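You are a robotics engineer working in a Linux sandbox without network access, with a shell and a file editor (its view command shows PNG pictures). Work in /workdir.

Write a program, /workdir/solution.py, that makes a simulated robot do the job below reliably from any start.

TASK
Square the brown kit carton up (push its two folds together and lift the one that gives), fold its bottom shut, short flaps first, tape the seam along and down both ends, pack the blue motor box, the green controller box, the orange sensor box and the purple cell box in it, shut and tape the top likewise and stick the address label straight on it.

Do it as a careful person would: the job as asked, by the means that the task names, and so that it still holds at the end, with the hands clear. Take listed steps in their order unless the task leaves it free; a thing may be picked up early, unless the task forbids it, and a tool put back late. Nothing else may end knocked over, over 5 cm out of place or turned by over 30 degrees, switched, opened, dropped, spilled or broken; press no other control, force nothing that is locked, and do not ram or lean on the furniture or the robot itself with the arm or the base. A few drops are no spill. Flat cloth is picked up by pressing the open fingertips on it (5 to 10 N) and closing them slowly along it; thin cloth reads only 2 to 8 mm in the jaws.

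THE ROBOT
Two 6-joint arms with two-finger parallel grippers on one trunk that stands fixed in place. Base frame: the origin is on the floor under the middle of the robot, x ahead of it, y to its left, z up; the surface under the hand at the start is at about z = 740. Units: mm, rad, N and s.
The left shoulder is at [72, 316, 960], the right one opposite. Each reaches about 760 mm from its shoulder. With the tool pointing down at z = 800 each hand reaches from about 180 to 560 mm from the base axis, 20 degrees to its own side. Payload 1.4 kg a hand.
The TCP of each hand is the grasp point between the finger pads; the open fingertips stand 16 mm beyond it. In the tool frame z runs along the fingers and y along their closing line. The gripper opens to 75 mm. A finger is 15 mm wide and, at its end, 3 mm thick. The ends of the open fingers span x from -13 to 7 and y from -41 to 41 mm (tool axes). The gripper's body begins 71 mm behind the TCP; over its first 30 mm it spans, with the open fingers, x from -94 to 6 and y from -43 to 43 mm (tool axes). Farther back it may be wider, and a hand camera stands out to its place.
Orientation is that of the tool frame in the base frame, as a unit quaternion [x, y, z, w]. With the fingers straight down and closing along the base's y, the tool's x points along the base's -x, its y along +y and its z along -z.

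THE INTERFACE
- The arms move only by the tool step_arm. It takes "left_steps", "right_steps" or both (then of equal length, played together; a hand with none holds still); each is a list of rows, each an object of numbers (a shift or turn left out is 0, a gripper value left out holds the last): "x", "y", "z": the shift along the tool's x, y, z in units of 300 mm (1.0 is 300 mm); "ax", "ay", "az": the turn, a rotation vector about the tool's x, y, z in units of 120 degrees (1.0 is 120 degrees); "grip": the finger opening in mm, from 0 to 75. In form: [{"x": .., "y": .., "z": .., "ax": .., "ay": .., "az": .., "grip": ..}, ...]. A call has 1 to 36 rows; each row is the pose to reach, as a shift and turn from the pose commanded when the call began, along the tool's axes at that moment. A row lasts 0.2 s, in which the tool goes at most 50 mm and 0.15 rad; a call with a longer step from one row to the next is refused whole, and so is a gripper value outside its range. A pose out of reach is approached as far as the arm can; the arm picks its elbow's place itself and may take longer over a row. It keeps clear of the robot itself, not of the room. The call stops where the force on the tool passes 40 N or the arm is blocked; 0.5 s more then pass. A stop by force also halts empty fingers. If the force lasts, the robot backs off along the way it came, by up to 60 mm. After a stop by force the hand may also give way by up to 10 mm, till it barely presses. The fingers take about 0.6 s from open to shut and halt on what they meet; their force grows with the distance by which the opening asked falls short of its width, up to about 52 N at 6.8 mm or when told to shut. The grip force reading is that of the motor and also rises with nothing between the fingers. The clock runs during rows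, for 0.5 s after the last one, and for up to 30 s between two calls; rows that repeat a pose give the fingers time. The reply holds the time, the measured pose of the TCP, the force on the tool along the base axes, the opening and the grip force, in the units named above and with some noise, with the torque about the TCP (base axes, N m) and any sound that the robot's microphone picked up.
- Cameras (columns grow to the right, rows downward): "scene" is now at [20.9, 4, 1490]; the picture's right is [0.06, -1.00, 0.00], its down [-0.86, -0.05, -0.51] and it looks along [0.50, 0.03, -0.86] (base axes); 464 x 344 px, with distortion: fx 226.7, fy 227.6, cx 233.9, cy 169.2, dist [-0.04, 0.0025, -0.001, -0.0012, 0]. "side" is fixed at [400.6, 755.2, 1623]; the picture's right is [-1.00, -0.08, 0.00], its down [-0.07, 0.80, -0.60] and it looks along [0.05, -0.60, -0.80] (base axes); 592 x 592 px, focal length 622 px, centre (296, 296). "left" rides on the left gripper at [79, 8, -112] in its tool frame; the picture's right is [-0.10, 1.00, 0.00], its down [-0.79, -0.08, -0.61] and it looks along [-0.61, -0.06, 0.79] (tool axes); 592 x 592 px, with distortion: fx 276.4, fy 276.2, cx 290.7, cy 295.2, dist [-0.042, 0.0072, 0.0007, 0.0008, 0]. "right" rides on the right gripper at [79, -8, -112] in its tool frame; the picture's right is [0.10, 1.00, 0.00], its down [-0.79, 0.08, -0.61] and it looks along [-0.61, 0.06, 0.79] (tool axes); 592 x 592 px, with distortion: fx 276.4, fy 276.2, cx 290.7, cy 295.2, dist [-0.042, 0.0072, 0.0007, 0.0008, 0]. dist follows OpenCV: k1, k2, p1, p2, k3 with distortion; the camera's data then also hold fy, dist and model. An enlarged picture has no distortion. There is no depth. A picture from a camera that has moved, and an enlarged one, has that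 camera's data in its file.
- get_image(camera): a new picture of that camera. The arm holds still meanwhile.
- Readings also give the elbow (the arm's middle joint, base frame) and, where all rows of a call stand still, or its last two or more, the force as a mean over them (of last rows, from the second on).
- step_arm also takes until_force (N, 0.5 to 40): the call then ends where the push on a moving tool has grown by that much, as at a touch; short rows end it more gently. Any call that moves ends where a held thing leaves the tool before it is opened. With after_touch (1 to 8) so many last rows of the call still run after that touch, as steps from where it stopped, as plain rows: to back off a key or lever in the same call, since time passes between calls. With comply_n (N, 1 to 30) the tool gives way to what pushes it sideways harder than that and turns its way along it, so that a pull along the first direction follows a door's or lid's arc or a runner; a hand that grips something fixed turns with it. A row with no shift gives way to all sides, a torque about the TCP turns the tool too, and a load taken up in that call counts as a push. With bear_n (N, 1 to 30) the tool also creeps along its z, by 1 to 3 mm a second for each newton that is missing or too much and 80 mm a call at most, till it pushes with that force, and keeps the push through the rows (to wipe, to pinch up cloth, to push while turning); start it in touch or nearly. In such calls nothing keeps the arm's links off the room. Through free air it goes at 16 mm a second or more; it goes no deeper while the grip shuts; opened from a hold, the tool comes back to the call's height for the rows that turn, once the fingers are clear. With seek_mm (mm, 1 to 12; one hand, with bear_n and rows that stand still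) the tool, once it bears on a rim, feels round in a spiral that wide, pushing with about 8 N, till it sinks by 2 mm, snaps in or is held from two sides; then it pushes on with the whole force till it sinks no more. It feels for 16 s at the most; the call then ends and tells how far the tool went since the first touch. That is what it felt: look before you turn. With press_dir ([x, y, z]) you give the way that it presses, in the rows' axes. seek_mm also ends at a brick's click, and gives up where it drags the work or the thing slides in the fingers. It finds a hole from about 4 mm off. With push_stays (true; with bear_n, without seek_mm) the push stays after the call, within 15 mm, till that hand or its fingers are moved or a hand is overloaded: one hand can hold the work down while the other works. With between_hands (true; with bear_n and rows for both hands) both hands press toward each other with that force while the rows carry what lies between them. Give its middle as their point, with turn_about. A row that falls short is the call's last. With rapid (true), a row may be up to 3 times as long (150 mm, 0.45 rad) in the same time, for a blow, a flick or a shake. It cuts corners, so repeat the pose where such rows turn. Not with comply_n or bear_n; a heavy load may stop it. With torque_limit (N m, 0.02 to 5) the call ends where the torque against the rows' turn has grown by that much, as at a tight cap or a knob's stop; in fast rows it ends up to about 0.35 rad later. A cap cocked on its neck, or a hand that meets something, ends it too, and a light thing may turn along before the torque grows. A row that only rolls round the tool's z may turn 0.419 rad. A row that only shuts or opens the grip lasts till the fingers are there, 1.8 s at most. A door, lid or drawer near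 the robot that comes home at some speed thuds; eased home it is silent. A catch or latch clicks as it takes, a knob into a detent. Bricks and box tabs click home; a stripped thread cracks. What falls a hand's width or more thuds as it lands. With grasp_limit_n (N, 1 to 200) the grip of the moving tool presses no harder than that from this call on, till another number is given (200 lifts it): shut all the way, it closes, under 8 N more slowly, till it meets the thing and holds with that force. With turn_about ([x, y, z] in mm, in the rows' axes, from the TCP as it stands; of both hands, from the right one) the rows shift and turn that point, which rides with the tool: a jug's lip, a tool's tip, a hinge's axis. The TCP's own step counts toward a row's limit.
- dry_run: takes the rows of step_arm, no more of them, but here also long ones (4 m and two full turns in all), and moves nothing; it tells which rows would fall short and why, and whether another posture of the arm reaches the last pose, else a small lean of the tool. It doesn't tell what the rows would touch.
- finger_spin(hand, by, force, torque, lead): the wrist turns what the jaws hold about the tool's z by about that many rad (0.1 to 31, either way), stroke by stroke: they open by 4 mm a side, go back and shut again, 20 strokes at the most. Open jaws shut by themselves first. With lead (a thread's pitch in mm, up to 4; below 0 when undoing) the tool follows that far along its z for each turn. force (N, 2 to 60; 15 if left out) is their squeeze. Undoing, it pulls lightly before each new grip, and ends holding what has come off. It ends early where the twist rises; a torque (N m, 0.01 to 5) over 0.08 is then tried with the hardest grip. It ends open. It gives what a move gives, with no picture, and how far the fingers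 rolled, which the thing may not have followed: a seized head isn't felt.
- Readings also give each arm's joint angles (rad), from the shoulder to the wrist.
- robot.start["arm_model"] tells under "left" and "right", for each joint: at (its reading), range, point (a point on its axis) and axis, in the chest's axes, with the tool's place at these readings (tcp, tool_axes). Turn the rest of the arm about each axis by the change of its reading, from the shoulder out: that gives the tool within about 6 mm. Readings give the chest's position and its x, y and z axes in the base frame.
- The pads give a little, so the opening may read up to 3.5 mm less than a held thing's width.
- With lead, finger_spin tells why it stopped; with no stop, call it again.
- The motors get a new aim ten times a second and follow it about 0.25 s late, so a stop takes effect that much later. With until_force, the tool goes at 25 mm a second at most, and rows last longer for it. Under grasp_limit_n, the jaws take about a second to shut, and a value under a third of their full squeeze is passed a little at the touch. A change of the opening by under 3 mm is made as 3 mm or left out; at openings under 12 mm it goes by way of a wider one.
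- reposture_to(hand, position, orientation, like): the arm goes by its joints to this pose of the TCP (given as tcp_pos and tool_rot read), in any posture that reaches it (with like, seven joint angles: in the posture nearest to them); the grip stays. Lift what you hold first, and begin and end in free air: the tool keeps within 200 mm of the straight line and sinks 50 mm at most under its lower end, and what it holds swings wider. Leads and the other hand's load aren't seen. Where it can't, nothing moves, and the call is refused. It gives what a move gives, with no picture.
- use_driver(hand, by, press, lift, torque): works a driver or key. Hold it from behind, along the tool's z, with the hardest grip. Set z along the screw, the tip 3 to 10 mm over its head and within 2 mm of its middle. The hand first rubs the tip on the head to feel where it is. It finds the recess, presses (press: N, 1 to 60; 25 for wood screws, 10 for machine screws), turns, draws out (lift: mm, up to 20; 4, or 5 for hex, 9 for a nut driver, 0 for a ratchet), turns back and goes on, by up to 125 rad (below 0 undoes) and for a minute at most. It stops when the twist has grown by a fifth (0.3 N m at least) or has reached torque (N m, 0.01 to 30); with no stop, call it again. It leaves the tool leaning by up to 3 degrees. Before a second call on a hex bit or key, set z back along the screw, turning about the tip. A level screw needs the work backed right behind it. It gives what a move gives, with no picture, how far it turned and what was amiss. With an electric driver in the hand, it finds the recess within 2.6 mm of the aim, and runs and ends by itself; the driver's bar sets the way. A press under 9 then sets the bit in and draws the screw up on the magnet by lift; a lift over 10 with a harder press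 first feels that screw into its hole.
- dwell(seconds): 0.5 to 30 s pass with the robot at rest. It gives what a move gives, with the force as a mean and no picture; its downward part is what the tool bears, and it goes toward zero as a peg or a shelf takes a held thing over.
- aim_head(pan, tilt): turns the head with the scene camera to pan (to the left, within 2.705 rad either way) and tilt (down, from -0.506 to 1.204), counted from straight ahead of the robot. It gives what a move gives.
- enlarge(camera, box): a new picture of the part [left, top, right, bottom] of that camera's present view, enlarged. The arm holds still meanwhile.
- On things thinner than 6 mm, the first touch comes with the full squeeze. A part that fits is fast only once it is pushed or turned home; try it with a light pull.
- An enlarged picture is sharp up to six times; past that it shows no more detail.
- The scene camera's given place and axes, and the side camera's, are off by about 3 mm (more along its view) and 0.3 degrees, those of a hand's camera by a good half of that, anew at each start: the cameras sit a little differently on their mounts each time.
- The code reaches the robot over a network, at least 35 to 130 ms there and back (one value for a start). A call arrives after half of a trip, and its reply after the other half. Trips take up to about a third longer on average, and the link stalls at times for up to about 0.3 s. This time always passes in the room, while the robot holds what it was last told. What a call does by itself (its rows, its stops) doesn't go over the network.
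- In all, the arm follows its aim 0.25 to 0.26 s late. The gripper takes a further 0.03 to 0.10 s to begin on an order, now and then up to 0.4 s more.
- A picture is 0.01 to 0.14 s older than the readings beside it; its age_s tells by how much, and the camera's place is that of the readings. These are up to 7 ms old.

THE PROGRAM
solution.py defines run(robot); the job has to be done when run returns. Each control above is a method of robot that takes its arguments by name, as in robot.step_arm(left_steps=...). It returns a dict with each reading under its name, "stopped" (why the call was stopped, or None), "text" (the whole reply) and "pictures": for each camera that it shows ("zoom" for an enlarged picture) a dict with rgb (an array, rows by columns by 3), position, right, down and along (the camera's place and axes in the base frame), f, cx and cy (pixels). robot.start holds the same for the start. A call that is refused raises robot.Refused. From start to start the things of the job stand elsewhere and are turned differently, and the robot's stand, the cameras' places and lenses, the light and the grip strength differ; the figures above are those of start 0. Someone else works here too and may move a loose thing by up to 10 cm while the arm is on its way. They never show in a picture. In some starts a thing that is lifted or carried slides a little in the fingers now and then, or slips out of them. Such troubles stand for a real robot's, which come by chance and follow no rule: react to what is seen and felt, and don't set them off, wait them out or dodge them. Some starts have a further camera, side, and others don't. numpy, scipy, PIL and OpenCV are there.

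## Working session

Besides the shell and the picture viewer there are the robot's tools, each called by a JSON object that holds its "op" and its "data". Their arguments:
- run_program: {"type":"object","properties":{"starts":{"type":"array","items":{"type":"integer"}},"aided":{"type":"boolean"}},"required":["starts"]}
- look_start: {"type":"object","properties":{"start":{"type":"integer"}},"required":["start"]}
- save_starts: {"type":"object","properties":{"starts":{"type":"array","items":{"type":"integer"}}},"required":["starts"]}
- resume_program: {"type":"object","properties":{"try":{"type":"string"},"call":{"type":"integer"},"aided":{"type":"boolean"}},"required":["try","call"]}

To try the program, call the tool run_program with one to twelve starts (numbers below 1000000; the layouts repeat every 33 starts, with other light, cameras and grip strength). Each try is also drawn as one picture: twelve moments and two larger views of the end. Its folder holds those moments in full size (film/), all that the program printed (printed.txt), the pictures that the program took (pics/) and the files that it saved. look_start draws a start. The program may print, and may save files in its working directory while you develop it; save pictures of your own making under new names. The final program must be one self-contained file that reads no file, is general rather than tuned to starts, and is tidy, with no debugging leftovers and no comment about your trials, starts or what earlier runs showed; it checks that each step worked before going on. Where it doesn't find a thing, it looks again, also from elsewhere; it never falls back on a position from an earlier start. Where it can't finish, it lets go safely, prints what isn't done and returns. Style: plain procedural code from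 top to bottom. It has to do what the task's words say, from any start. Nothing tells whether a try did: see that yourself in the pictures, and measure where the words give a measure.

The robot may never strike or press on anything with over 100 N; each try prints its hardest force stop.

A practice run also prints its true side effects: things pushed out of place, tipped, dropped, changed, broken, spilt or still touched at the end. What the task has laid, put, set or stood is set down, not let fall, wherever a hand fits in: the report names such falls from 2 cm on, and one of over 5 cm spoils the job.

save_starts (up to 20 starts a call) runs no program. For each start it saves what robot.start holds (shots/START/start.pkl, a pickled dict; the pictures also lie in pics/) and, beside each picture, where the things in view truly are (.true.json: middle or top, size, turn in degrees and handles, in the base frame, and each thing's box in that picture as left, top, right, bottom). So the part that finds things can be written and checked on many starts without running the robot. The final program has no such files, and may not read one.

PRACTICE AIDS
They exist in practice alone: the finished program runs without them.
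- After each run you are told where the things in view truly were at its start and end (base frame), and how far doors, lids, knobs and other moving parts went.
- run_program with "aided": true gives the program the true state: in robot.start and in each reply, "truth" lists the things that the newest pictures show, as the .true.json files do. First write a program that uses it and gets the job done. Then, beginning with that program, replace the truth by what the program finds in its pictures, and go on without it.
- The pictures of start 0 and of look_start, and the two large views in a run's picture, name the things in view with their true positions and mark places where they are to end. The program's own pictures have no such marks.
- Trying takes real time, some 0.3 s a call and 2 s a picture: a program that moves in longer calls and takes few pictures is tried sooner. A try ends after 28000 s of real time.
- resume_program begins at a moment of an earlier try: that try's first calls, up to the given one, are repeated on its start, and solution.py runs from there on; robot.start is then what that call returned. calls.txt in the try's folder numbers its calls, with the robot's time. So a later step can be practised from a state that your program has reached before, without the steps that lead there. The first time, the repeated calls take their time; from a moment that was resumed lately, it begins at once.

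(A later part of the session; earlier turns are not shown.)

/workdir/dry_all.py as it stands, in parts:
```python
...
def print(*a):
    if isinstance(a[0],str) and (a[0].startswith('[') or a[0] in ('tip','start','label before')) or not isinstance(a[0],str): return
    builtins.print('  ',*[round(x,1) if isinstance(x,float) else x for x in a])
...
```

```bash
cd /workdir; sed -n '/mark short-1/,/mark long-1/p' runs/091_start209/out.txt | cut -c1-200; ls runs/091_start209/pics | awk -F_ '$1+0>=50 && $1+0<75' | head -60; ls runs/091_start209/*.png | sed 's/.*\///' | tr '\n' ' '; grep -n "def match" -A32 src/things.py
```

```text
== mark short-1 call 163 t 247.8
bring [472.3 -23.2 -98.9  92.9] [430.  -20.  -22.   92.9] 25.0
slide [472.3 -23.2 -98.9  92.9] [430.  -20.  -22.   92.9] left [-1, -1, 40] 25.0
[165] stayed [ 0.2  0.1  0.1 -0.1] 78/97
[167] pinched l tip [403.3  36.2 962.2] off [-0.5  0.7  0.5] roff [0.1 0.1 0. ] F [-0.3 -0.5 -0.1] w 2.8 m 0.45 
[169] slid l tip [356.6 -72.2 962.5] off [-0.8  6.   1.7] roff [ 0.9 -0.1 -0.2] F [-3.5  5.2  0. ] w 2.8 m 0.71 
[173] SEEN bottom up [444.8 -21.6 -20.6  92.4] share 0.73 
[175] stayed [ 0.  -0.3 -0.3 -0.1] 78/116
[177] 6 7.8 {'l': ([-2.0, -1.0], 0.5), 'r': ([-2.0, -3.0], 0.5)} carton ([410.0, -85.0, 867.0], -20.0, 90) bbf=5.2 btf=1.1 bw=92.6 fbf=6.3 ftf=1.0 lbf=96.6 lw=87.4 rbf=98.0 rw=87.4
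[178] 18 7.8 {'l': ([-7.0, -2.0], 0.5), 'r': ([-3.0, -5.0], 0.5)} carton ([410.0, -85.0, 866.0], -20.0, 90) bbf=20.7 btf=1.1 bw=92.6 fbf=19.1 ftf=1.0 lbf=96.6 lw=87.4 rbf=98.0 rw=87.4
[179] 30 6.8 {'l': ([-3.0, 1.0], 0.4), 'r': ([-1.0, -2.0], 0.2)} carton ([410.0, -85.0, 866.0], -20.0, 90) bbf=28.3 btf=1.1 bw=92.6 fbf=28.9 ftf=1.1 lbf=96.6 lw=87.4 rbf=98.0 rw=87.4
[180] 43 6.3 {'l': ([1.0, -0.0], 0.5), 'r': ([2.0, -1.0], 0.5)} carton ([409.0, -86.0, 866.0], -20.0, 90) bbf=38.3 bw=92.6 fbf=40.1 ftf=2.1 lbf=96.6 lw=87.4 rbf=98.0 rw=87.4
[181] 58 6.8 {'l': ([0.0, -1.0], 0.5), 'r': ([3.0, -3.0], 0.5)} carton ([409.0, -86.0, 866.0], -20.0, 90) bbf=57.5 bw=92.6 fbf=56.3 ftf=2.1 lbf=96.6 lw=87.4 rbf=98.0 rw=87.4
[182] 74 7.4 {'l': ([-3.0, -3.0], 0.4), 'r': ([3.0, -4.0], 0.6)} carton ([409.0, -86.0, 866.0], -20.0, 90) bbf=82.3 bw=92.6 fbf=76.0 ftf=2.1 lbf=96.6 lw=87.4 rbf=98.0 rw=87.4
[183] 90 7.2 {'l': ([6.0, -1.0], -0.2), 'r': ([7.0, -3.0], 0.3)} carton ([410.0, -86.0, 866.0], -20.0, 90) bbf=90.5 bw=92.6 fbf=90.5 ftf=1.9 lbf=96.6 lw=87.4 rbf=98.0 rw=87.4
[185] both l tip [391.7 -27.7 929.7] off [ 50.  -48.  105.9] roff [-16.6 -19.1  -6. ] F [-1.  -0.6 18.5] w 0.0 m 0.68 
[185] both r tip [473.7 -57.4 928.6] off [40.3 30.5 66.1] roff [  8.6 -12.4   2.3] F [ 0.3  0.3 10.3] w 70.4 m 0.97 
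tip -48.933426152275025 -21.690823853170773 3.296023734744608
== mark long-1 call 186 t 286.0
051_right.json
051_right.png
062_right.json
062_right.png
065_zoom.json
065_zoom.png
067_zoom.json
067_zoom.png
070_side.json
070_side.png
071_zoom.json
071_zoom.png
film.png s0061_slid.png s0116_over.png s0126_slid.png s0137_li.png s0139_tu.png s0141_do.png s0158_deep.png s0163_short.png s0215_mid.png s0228_down.png s0234_off.png 29:def match(pic, guesses, parts):
30-    """Shifts and turns level poses till the parts (corners, likeness), painted in order, cover what is most like them.
31-    Gives the best pose, and the pixels under the last part."""
32-    likeness = np.array([like for _, like in parts])
33-    canvas = np.zeros(likeness.shape[1:], np.uint8)
34-
35-    def score(T):
36-        canvas[:] = 0
37-        for k, (corners, _) in enumerate(parts):
38-            cv2.fillConvexPoly(canvas, cv2.convexHull(np.int32(project(pic, pic["C"], at(T, corners)) * 8)), k + 1, shift=3)
39-        x, y, w, h = cv2.boundingRect(canvas)
40-        return sum(like[y:y + h, x:x + w][canvas[y:y + h, x:x + w] == k + 1].sum() for k, like in enumerate(likeness))
41-
42-    def best_near(T):
43-        x = climb(lambda x: score(T @ pose([x[0], x[1], 0], rot(Z, x[2]))), np.zeros(3), (4, 4, 6), 5)[0]
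44-        return T @ pose([x[0], x[1], 0], rot(Z, x[2]))
45-
46-    T = max(map(best_near, guesses), key=score)
47-    score(T)
48-    return T, canvas == len(parts)
49-
50-
51-def share_of(likeness, pixels):
52-    return likeness[pixels].sum() / max(1, pixels.sum())
53-
54-
55-def round_about(T, span):
56-    return T[0, 3] - span, T[0, 3] + span, T[1, 3] - span, T[1, 3] + span
57-
58-
59-def see_box(pic, area, name, hidden=(), floor=BOARD):
60-    """A box's pose (its middle, x along it) in an area of the table, or None."""
61-    half, hue, spread = BOXES[name]
```

```bash
cd /workdir; sed -n '/mark long1/,$p' runs/091_start198/out.txt | cut -c1-210 | head -42; sed -n '/mark long-1/,$p' runs/091_start198/out.txt | cut -c1-210 | sed -n 7,12p; ls runs/091_start198/pics | tail -32 | tr '\n' ' '; ls runs/091_start198/*.png | sed 's/.*\///' | tr '\n' ' '
```

```text
== mark long1 call 392 t 636.6
[395] SEEN gun [ 337.  -459.1   73.5] ([341.0, -463.0, 769.0], 73.0, 0)
[398] at gun r tip [ 338.2 -515.5  747.5] off [ 0.6  0.5 -1.1] roff [ 0.1 -0.   0. ] F [-0.5  0.4 -0.7] w 50.0 m 0.75 
[399] gripped r tip [ 338.3 -515.9  747.5] off [ 0.7  0.  -1. ] roff [ 0.1 -0.2 -0.4] F [ 0.4 -1.  -0.4] w 21.8 m 0.75 
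in hand [ 0.8 -2.2  0. ] 0.9717245131565541
in hand [-10.5  14.5  17.3] 0.9613319895732299
[405] [-139.5  -49.     3.     0.     0. ] at [-135.     5.2  -57.1] lean 2 roll 1 trim [0. 0. 0.] F [-6.4 -3.2 -3.2] L [52.9 26.9  4.1] apart 173 []
[406] [-139.5  -49.     3.     0.     0. ] at [-135.5    4.1  -55.3] lean 2 roll 1 trim [0.  0.1 0.8] F [ 1.8  1.6 -6.9] L [53.  27.   4.1] apart 173 []
[407] [-139.5  -49.     3.     0.     0. ] at [-139.3    1.1  -50. ] lean 3 roll 0 trim [0.  0.2 1.4] F [ 2.5  0.4 -4.5] L [53.  26.9  4.1] apart 175 []
[408] [-125.5  -49.     3.     6.     0. ] at [-128.    -2.5  -42.8] lean 3 roll -1 trim [0.  0.1 1.5] F [-3.8  0.3 -4.9] L [51.6 26.1  3.8] apart 163 []
[409] [-125.5  -18.     3.     6.     0.8] at [-126.8   -0.4  -17.2] lean 3 roll -0 trim [0.  0.1 1.5] F [-7.9 -0.8 -3.9] L [51.2 26.   4.2] apart 161 []
[410] [-139.5  -49.     3.     0.     0. ] at [-141.8   -1.2  -45.9] lean 3 roll -0 trim [0.  0.1 1.4] F [-7.7 -4.6 -3.4] L [51.8 26.   4. ] apart 176 []
[411] [-125.5  -49.     3.     8.     0. ] at [-128.    -1.9  -45.7] lean 3 roll -0 trim [ 0. -0.  1.] F [-8.3 -2.3 -4.2] L [49.1 25.4  4.9] apart 162 []
[412] [-125.5  -18.     3.     8.     0.8] at [-126.3    0.9  -22.5] lean 3 roll -0 trim [ 0. -0.  1.] F [-0.7  2.3 -6.5] L [49.1 25.5  4.9] apart 159 []
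[413] [-139.5  -49.     3.     0.     0. ] at [-144.9   -0.   -44.3] lean 4 roll -0 trim [0.  0.2 1.6] F [-5.2 -1.6 -2.4] L [50.7 26.   3.9] apart 177 []
[414] [-125.5  -49.     3.     8.     0. ] at [-127.6   -2.3  -45. ] lean 3 roll -1 trim [ 0.  -0.2  0.9] F [-6.8 -0.8 -3.4] L [49.3 25.4  4.8] apart 161 []
[415] [-125.5  -18.     3.     8.     0.8] at [-126.2   -0.2  -20.3] lean 3 roll -0 trim [ 0.  -0.2  0.9] F [-4.4  0.7 -7.4] L [49.3 25.4  4.8] apart 159 []
[416] [-99.5  20.   10.    0.8   0. ] at [-87.1  -1.8  23. ] lean 8 roll -1 trim [0.  0.1 1.3] F [-2.1 -1.9 -2.7] L [50.6 26.   3.8] apart 118 []
[417] [-99.5  20.   10.    0.8   0. ] at [-93.6  -2.3  22.5] lean 9 roll -1 trim [-0.6 -0.1  0.6] F [-0.2  0.2 -3.7] L [50.7 26.   3.8] apart 123 []
[418] [-99.5  12.   10.    0.8  -8. ] at [-95.    5.8  16.1] lean 9 roll 0 trim [-0.8 -0.2  0. ] F [-3.2 -1.8  8. ] L [50.9 26.   3.6] apart 125 []
[419] [-30.   12.   10.    0.8  -8. ] at [-58.3   4.2  15.9] lean 14 roll 0 trim [-1.  -0.5  0. ] F [-4.1 -0.6  6. ] L [50.9 26.   3.7] apart 82 []
[420] [-30.   12.   10.    0.8  -8. ] at [-55.3   3.9  15.8] lean 13 roll 0 trim [ 0.1 -1.   0. ] F [-2.1  1.3  6. ] L [50.9 25.9  3.6] apart 81 []
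[421] [-30.   12.   10.    0.8  -8. ] at [-31.3   2.1  16. ] lean 10 roll -0 trim [ 1.1 -1.5  0. ] F [-3.4  0.1  5.6] L [51.  26.   3.6] apart 66 []
[422] mid carton ([454.0, 67.0, 792.0], -23.0, 90) bbf=90.0 btf=90.4 bw=92.6 ftf=86.2 lbf=89.7 ltf=93.4 lw=87.4 rtf=94.0
[424] [-30.   12.   10.    0.8  -8. ] at [-3.5 -5.5 15.6] lean 7 roll -1 trim [ 1.1 -1.7  0. ] F [-1.1  0.5  4.6] L [ -5.  -44.1   4.3] apart 76 []
[425] [93.5 12.  30.   0.8 -7. ] at [143.9  36.  -36.7] lean 23 roll 7 trim [ 1.1 -1.7  0. ] F [-0.8  1.1 -5.2] L [ -4.3 -44.    3.9] apart 109 ['heard: rip, rip']
[426] [93.5 12.  30.   0.8 -7. ] at [132.6  44.  -41.6] lean 24 roll 8 trim [-2.3 -2.5  0. ] F [ 4.1  4.7 -7. ] L [ -4.4 -44.    3.9] apart 109 ['heard: snap']
[427] [93.5 12.  30.   0.8 -7. ] at [133.1  44.  -41.7] lean 24 roll 8 trim [-2.5 -2.5  0. ] F [ 3.   1.1 -3.2] L [ -4.4 -43.9   3.9] apart 109 []
[428] [139.5 -22.   47.    0.   -0.5] at [130.4  -4.3 -11.4] lean 48 roll -1 trim [-2.5 -2.5  0. ] F [ 0.9  0.  -2.1] L [ -2.6 -42.6   2.8] apart 88 []
[429] [139.5 -22.   47.    0.   -0.5] at [132.8  -2.4 -16.2] lean 48 roll -0 trim [-1.4 -1.6 -0.2] F [ 0.2  0.4 -3.3] L [ -2.6 -42.6   2.8] apart 90 []
[430] [125.5 -22.   47.   -6.    0. ] at [124.   -0.4 -20.3] lean 48 roll 0 trim [ 0.  -0.7 -0.1] F [ 9.6 -2.6 -3.6] L [  7.9 -36.4   3.6] apart 95 []
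[431] [125.5 -49.   47.   -6.   -0.8] at [124.2   3.2 -49.8] lean 48 roll 1 trim [ 0.  -0.7 -0.1] F [ 7.6  0.6 -5.7] L [  8.3 -36.3   3.2] apart 102 []
[432] down carton ([454.0, 67.0, 792.0], -23.0, 90) bbf=90.0 btf=89.1 bw=92.6 fbf=90.0 ftf=90.4 lbf=89.7 ltf=93.4 lw=87.5
[433] [125.5 -49.   41.   -5.    0. ] at [125.2   2.5 -52.4] lean 42 roll 1 trim [ 0.  -0.9 -0.1] F [ 6.4 -1.5 -6.9] L [  8.9 -36.1   2.7] apart 108 []
[434] [125.5 -49.   37.   -5.    0. ] at [126.1   2.4 -51.5] lean 38 roll 1 trim [ 0.  -0.9 -0.1] F [ 6.3  0.9 -6.5] L [  9.  -36.    2.7] apart 105 []
[435] [125.5 -49.   33.   -5.    0. ] at [127.8   0.5 -50.4] lean 34 roll 1 trim [ 0.  -0.9 -0.1] F [ 7.3  1.7 -6.3] L [  9.  -36.    2.7] apart 100 []
[436] [125.5 -49.   28.   -5.    0. ] at [130.1  -3.1 -48.8] lean 29 roll 0 trim [ 0.  -0.9 -0.1] F [ 8.   1.3 -2.1] L [  8.9 -36.1   2.7] apart 91 []
[437] [165.5  45.   28.    0.    0. ] at [165.8   2.2  37.3] lean 29 roll 1 trim [0. 0. 0.] F [-1.3  4.  -8.1] L [  8.2 -35.9   3.5] apart 93 []
[438] off carton ([454.0, 67.0, 792.0], -23.0, 90) bbf=90.0 btf=89.1 bw=92.6 fbf=90.0 ftf=90.4 lbf=89.7 ltf=93.4 lw=87.4
[444] laid r tip [ 341.2 -508.1  782.5] off [ 1.3  0.3 21. ] roff [ 0.1 -0.3 -0. ] F [-0.4  0.9  4.1] w 21.7 m 0.48 
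[448] SEEN upright [427.6  -6.4 -22.6  87.4] share 0.97 
[450] stayed [-0.3 -0.2 -0.4  0.1] 102/102
[191] [-139.5  -58.     3.     0.     0. ] at [-138.5    0.7  -61.3] lean 2 roll -0 trim [0. 0. 0.] F [-7.4 -5.1 -2.9] L [54.  23.8 -0.1] apart 168 []
[192] [-125.5  -58.     3.     6.     0. ] at [-124.3    0.1  -55.8] lean 3 roll -0 trim [0.  0.2 0.4] F [-10.5  -2.8  -2.8] L [52.8 23.3  0.6] apart 154 ['heard: rip']
[193] [-125.5  -18.     3.     6.     0.8] at [-123.3    2.3  -24.4] lean 2 roll 0 trim [0.  0.2 0.4] F [-2.1  2.8 -7.7] L [52.7 23.3  0.6] apart 157 ['heard: rip']
[194] [-99.5  20.   10.    0.8   0. ] at [-87.7  -1.1  23.4] lean 8 roll -0 trim [0.  0.3 1. ] F [-3.4 -1.7 -2.8] L [52.7 23.6  0.5] apart 112 []
[195] [-99.5  20.   10.    0.8   0. ] at [-95.9  -0.2  20.7] lean 9 roll -0 trim [-0.6  0.1  0.3] F [-2.4 -1.7 -2.1] L [52.7 23.8  1. ] apart 118 []
[196] [-99.5  12.   10.    0.8  -8. ] at [-91.    6.6   6.9] lean 8 roll 1 trim [-0.8  0.1  0. ] F [1.  1.1 3.2] L [52.8 23.7  0.7] apart 115 ['heard: rip']
427_zoom.json 427_zoom.png 442_right.json 442_right.png 447_right.json 447_right.png 451_right.json 451_right.png 470_zoom.json 470_zoom.png 481_zoom.json 481_zoom.png 487_zoom.json 487_zoom.png 497_zoom.json 497_zoom.png 499_zoom.json 499_zoom.png 514_zoom.json 514_zoom.png 516_zoom.json 516_zoom.png 531_zoom.json 531_zoom.png 533_zoom.json 533_zoom.png 547_zoom.json 547_zoom.png 549_zoom.json 549_zoom.png 564_zoom.json 564_zoom.png film.png s0072_slid.png s0117_over.png s0130_li.png s0132_tu.png s0134_do.png s0151_deep.png s0156_short.png s0198_mid.png s0205_down.png s0208_off.png s0224_li.png s0226_tu.png s0228_do.png s0238_li.png s0240_tu.png s0242_do.png s0265_lifted.png s0270_entering.png s0274_in.png s0275_inl.png s0278_outl.png s0288_lifted.png s0293_entering.png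 s0298_in.png s0299_inl.png s0302_outl.png s0311_lifted.png s0316_entering.png s0321_in.png s0322_inl.png s0325_outl.png s0334_lifted.png s0339_entering.png s0343_in.png s0344_inl.png s0347_outl.png s0363_deep.png s0368_short.png s0422_mid.png s0432_down.png s0438_off.png 
```

```bash
cd /workdir; cat sheet.py | head -30; cd runs; python3 - <<'EOF'
from PIL import Image
import glob
a=['091_start198/s0422_mid.png','091_start198/s0432_down.png','091_start198/s0438_off.png','091_start209/s0215_mid.png']
import os
print(sorted(os.listdir('091_start198/pics'))[-70:])
print(sorted(os.listdir('091_start209/pics'))[-30:])
EOF
grep -n "get_image\|enlarge" 091_start198/calls.txt | sed -n '60,90p' | cut -c1-100
```

```text
#!/usr/bin/env python3
"""sheet.py run [pattern] [cols] [size] [from] [to]: contact sheet of the snaps of a run -> v/a.png"""
import sys, glob, os
from PIL import Image, ImageDraw
d = glob.glob(f'/workdir/runs/{sys.argv[1]}*')[0]
pat = sys.argv[2] if len(sys.argv) > 2 else '*'
cols = int(sys.argv[3]) if len(sys.argv) > 3 else 4
size = int(sys.argv[4]) if len(sys.argv) > 4 else 400
fs = sorted(set(f for p in pat.split(',') for f in glob.glob(d + f'/**/s[0-9][0-9][0-9][0-9]_{p}.png', recursive=True)))
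if len(sys.argv) > 5: fs = fs[int(sys.argv[5]):int(sys.argv[6])]
ims = [Image.open(f).convert('RGB') for f in fs]
h = max(int(size * i.height / i.width) for i in ims)
cols = min(cols, len(ims))
W = Image.new('RGB', (cols * size, h * ((len(ims) + cols - 1) // cols)))
for k, (f, im) in enumerate(zip(fs, ims)):
    im = im.resize((size, int(size * im.height / im.width)), Image.LANCZOS)
    D = ImageDraw.Draw(im); t = os.path.basename(f)[1:-4]; D.rectangle([0, 0, 6 * len(t) + 4, 12], fill='black'); D.text((2, 0), t, fill='yellow')
    W.paste(im, (size * (k % cols), h * (k // cols)))
W.save('/workdir/v/a.png'); print(len(ims), W.size)
['359_zoom.json', '359_zoom.png', '364_zoom.json', '364_zoom.png', '365_zoom.json', '365_zoom.png', '368_zoom.json', '368_zoom.png', '371_zoom.json', '371_zoom.png', '373_left.json', '373_left.png', '378_zoom.json', '378_zoom.png', '380_zoom.json', '380_zoom.png', '383_zoom.json', '383_zoom.png', '387_zoom.json', '387_zoom.png', '388_zoom.json', '388_zoom.png', '391_zoom.json', '391_zoom.png', '394_zoom.json', '394_zoom.png', '396_zoom.json', '396_zoom.png', '408_zoom.json', '408_zoom.png', '413_zoom.json', '413_zoom.png', '414_zoom.json', '414_zoom.png', '416_zoom.json', '416_zoom.png', '425_zoom.json', '425_zoom.png', '427_zoom.json', '427_zoom.png', '442_right.json', '442_right.png', '447_right.json', '447_right.png', '451_right.json', '451_right.png', '470_zoom.json', '470_zoom.png', '481_zoom.json', '481_zoom.png', '487_zoom.json', '487_zoom.png', '497_zoom.json', '497_zoom.png', '499_zoom.json', '499_zoom.png', '514_zoom.json', '514_zoom.png', '516_zoom.json', '516_zoom.png', '531_zoom.json', '531_zoom.png', '533_zoom.json', '533_zoom.png', '547_zoom.json', '547_zoom.png', '549_zoom.json', '549_zoom.png', '564_zoom.json', '564_zoom.png']
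['191_zoom.json', '191_zoom.png', '193_zoom.json', '193_zoom.png', '202_zoom.json', '202_zoom.png', '205_zoom.json', '205_zoom.png', '220_right.json', '220_right.png', '224_right.json', '224_right.png', '229_right.json', '229_right.png', '248_zoom.json', '248_zoom.png', '262_zoom.json', '262_zoom.png', '269_zoom.json', '269_zoom.png', '279_zoom.json', '279_zoom.png', '282_scene.json', '282_scene.png', '283_zoom.json', '283_zoom.png', '285_scene.json', '285_scene.png', '286_zoom.json', '286_zoom.png']
218:218 352.4 s enlarge
220:220 357.5 s enlarge
224:224 362.6 s enlarge
226:226 366.1 s enlarge
228:228 368.2 s enlarge
232:232 377.1 s enlarge
234:234 384.9 s enlarge
238:238 389.3 s enlarge
240:240 392.7 s enlarge
242:242 394.8 s enlarge
246:246 403.2 s enlarge
248:248 407.7 s enlarge
258:258 424.1 s enlarge
260:260 427.0 s get_image
265:265 433.6 s enlarge
267:267 439.2 s enlarge
270:270 442.1 s enlarge
274:274 446.1 s enlarge
275:275 446.5 s enlarge
278:278 450.8 s enlarge
280:280 457.2 s enlarge
282:282 460.2 s get_image
288:288 467.4 s enlarge
290:290 473.5 s enlarge
293:293 476.4 s enlarge
298:298 481.3 s enlarge
299:299 481.7 s enlarge
302:302 486.4 s enlarge
304:304 493.0 s enlarge
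306:306 495.4 s get_image
311:311 502.1 s enlarge
```

```bash
cd /workdir/runs; python3 - <<'EOF'
from PIL import Image
a=['091_start198/pics/447_right.png','091_start198/pics/451_right.png','091_start198/s0422_mid.png','091_start209/pics/224_right.png','091_start209/pics/229_right.png','091_start209/s0215_mid.png']
W=Image.new('RGB',(1500,1000))
for k,f in enumerate(a):
    im=Image.open(f).convert('RGB'); im=im.resize((500,int(500*im.height/im.width))); W.paste(im,(500*(k%3),500*(k//3)))
W.save('/workdir/v/a.png')
EOF
```

```text
(no output)
```

View /workdir/v/a.png

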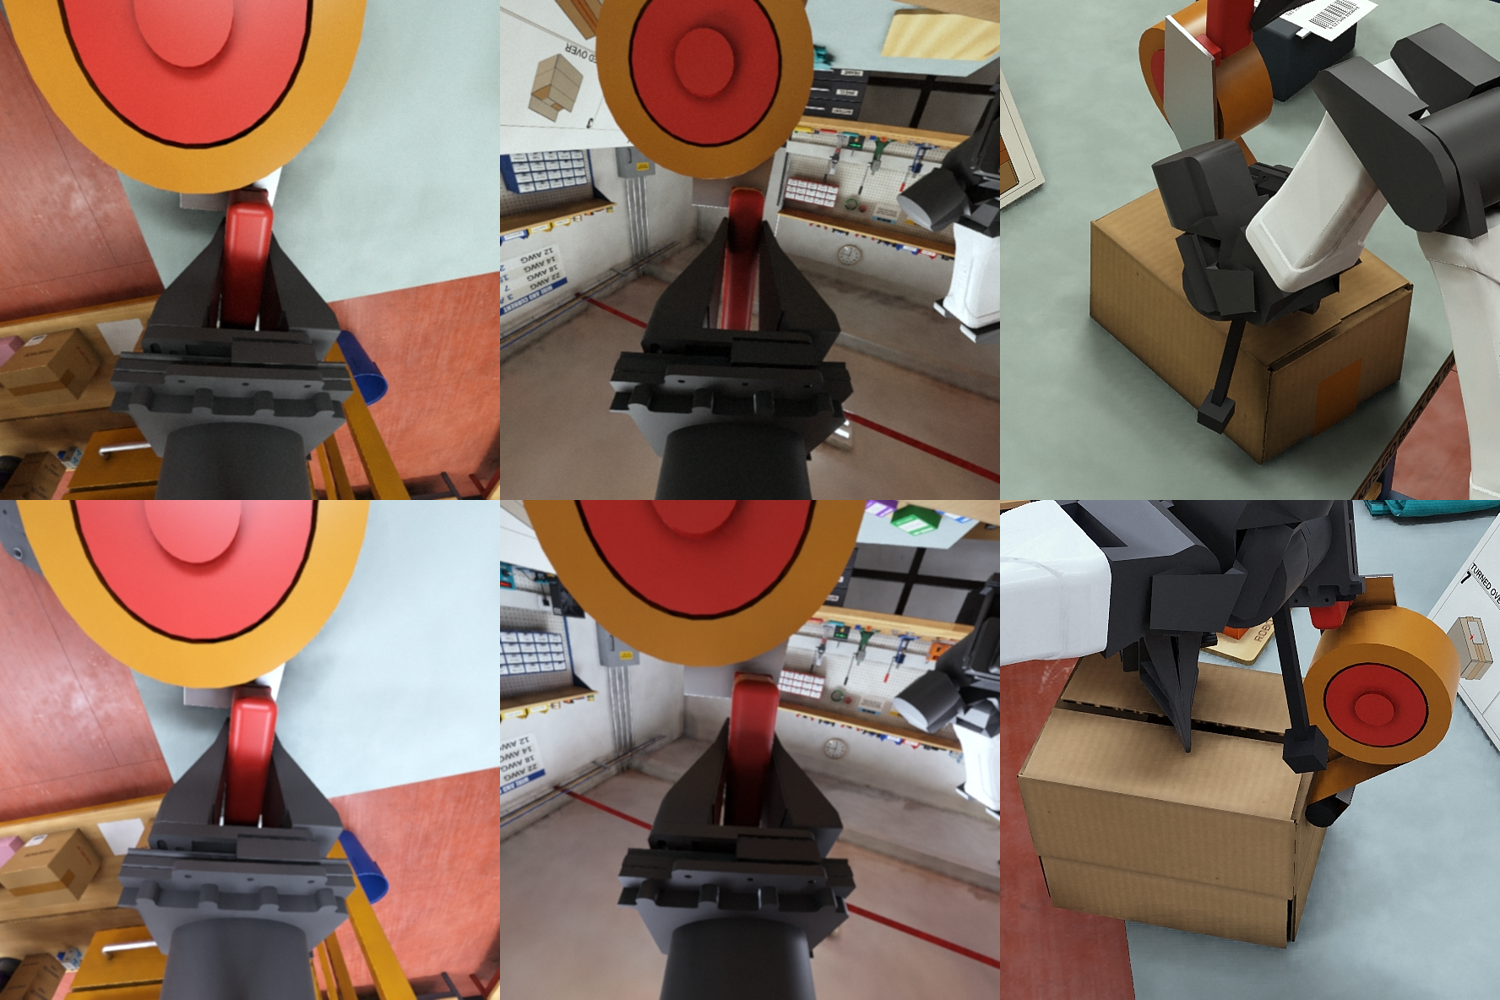

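```bash
cd /workdir/runs; python3 - <<'EOF'
from PIL import Image
a=['091_start198/s0198_mid.png','091_start198/s0432_down.png','091_start198/s0438_off.png','091_start198/pics/470_zoom.png','091_start198/pics/481_zoom.png','091_start198/pics/564_zoom.png']
W=Image.new('RGB',(1500,1000))
for k,f in enumerate(a):
    im=Image.open(f).convert('RGB'); im=im.resize((500,int(500*im.height/im.width))); W.paste(im,(500*(k%3),500*(k//3)))
W.save('/workdir/v/a.png')
EOF
grep -n "slid\|slip\|grasp" 091_start198/printed.txt | head; sed -n '1,5p' 091_start198/printed.txt | cut -c1-300; ls 091_start198 | grep -v "^[sn][0-9]"
```

```text
calls.txt
film
film.png
log.txt
mark_blue.pkl
mark_bottom_up.pkl
mark_green.pkl
mark_long-1.pkl
mark_long1.pkl
mark_on_end.pkl
mark_orange.pkl
mark_purple.pkl
mark_short-1.pkl
mark_short1.pkl
mark_step0.pkl
mark_step1.pkl
mark_step2.pkl
mark_step3.pkl
mark_step4.pkl
mark_step5.pkl
mark_surveyed.pkl
mark_upright.pkl
out.txt
pics
printed.txt
rec.jsonl
solution.py
```

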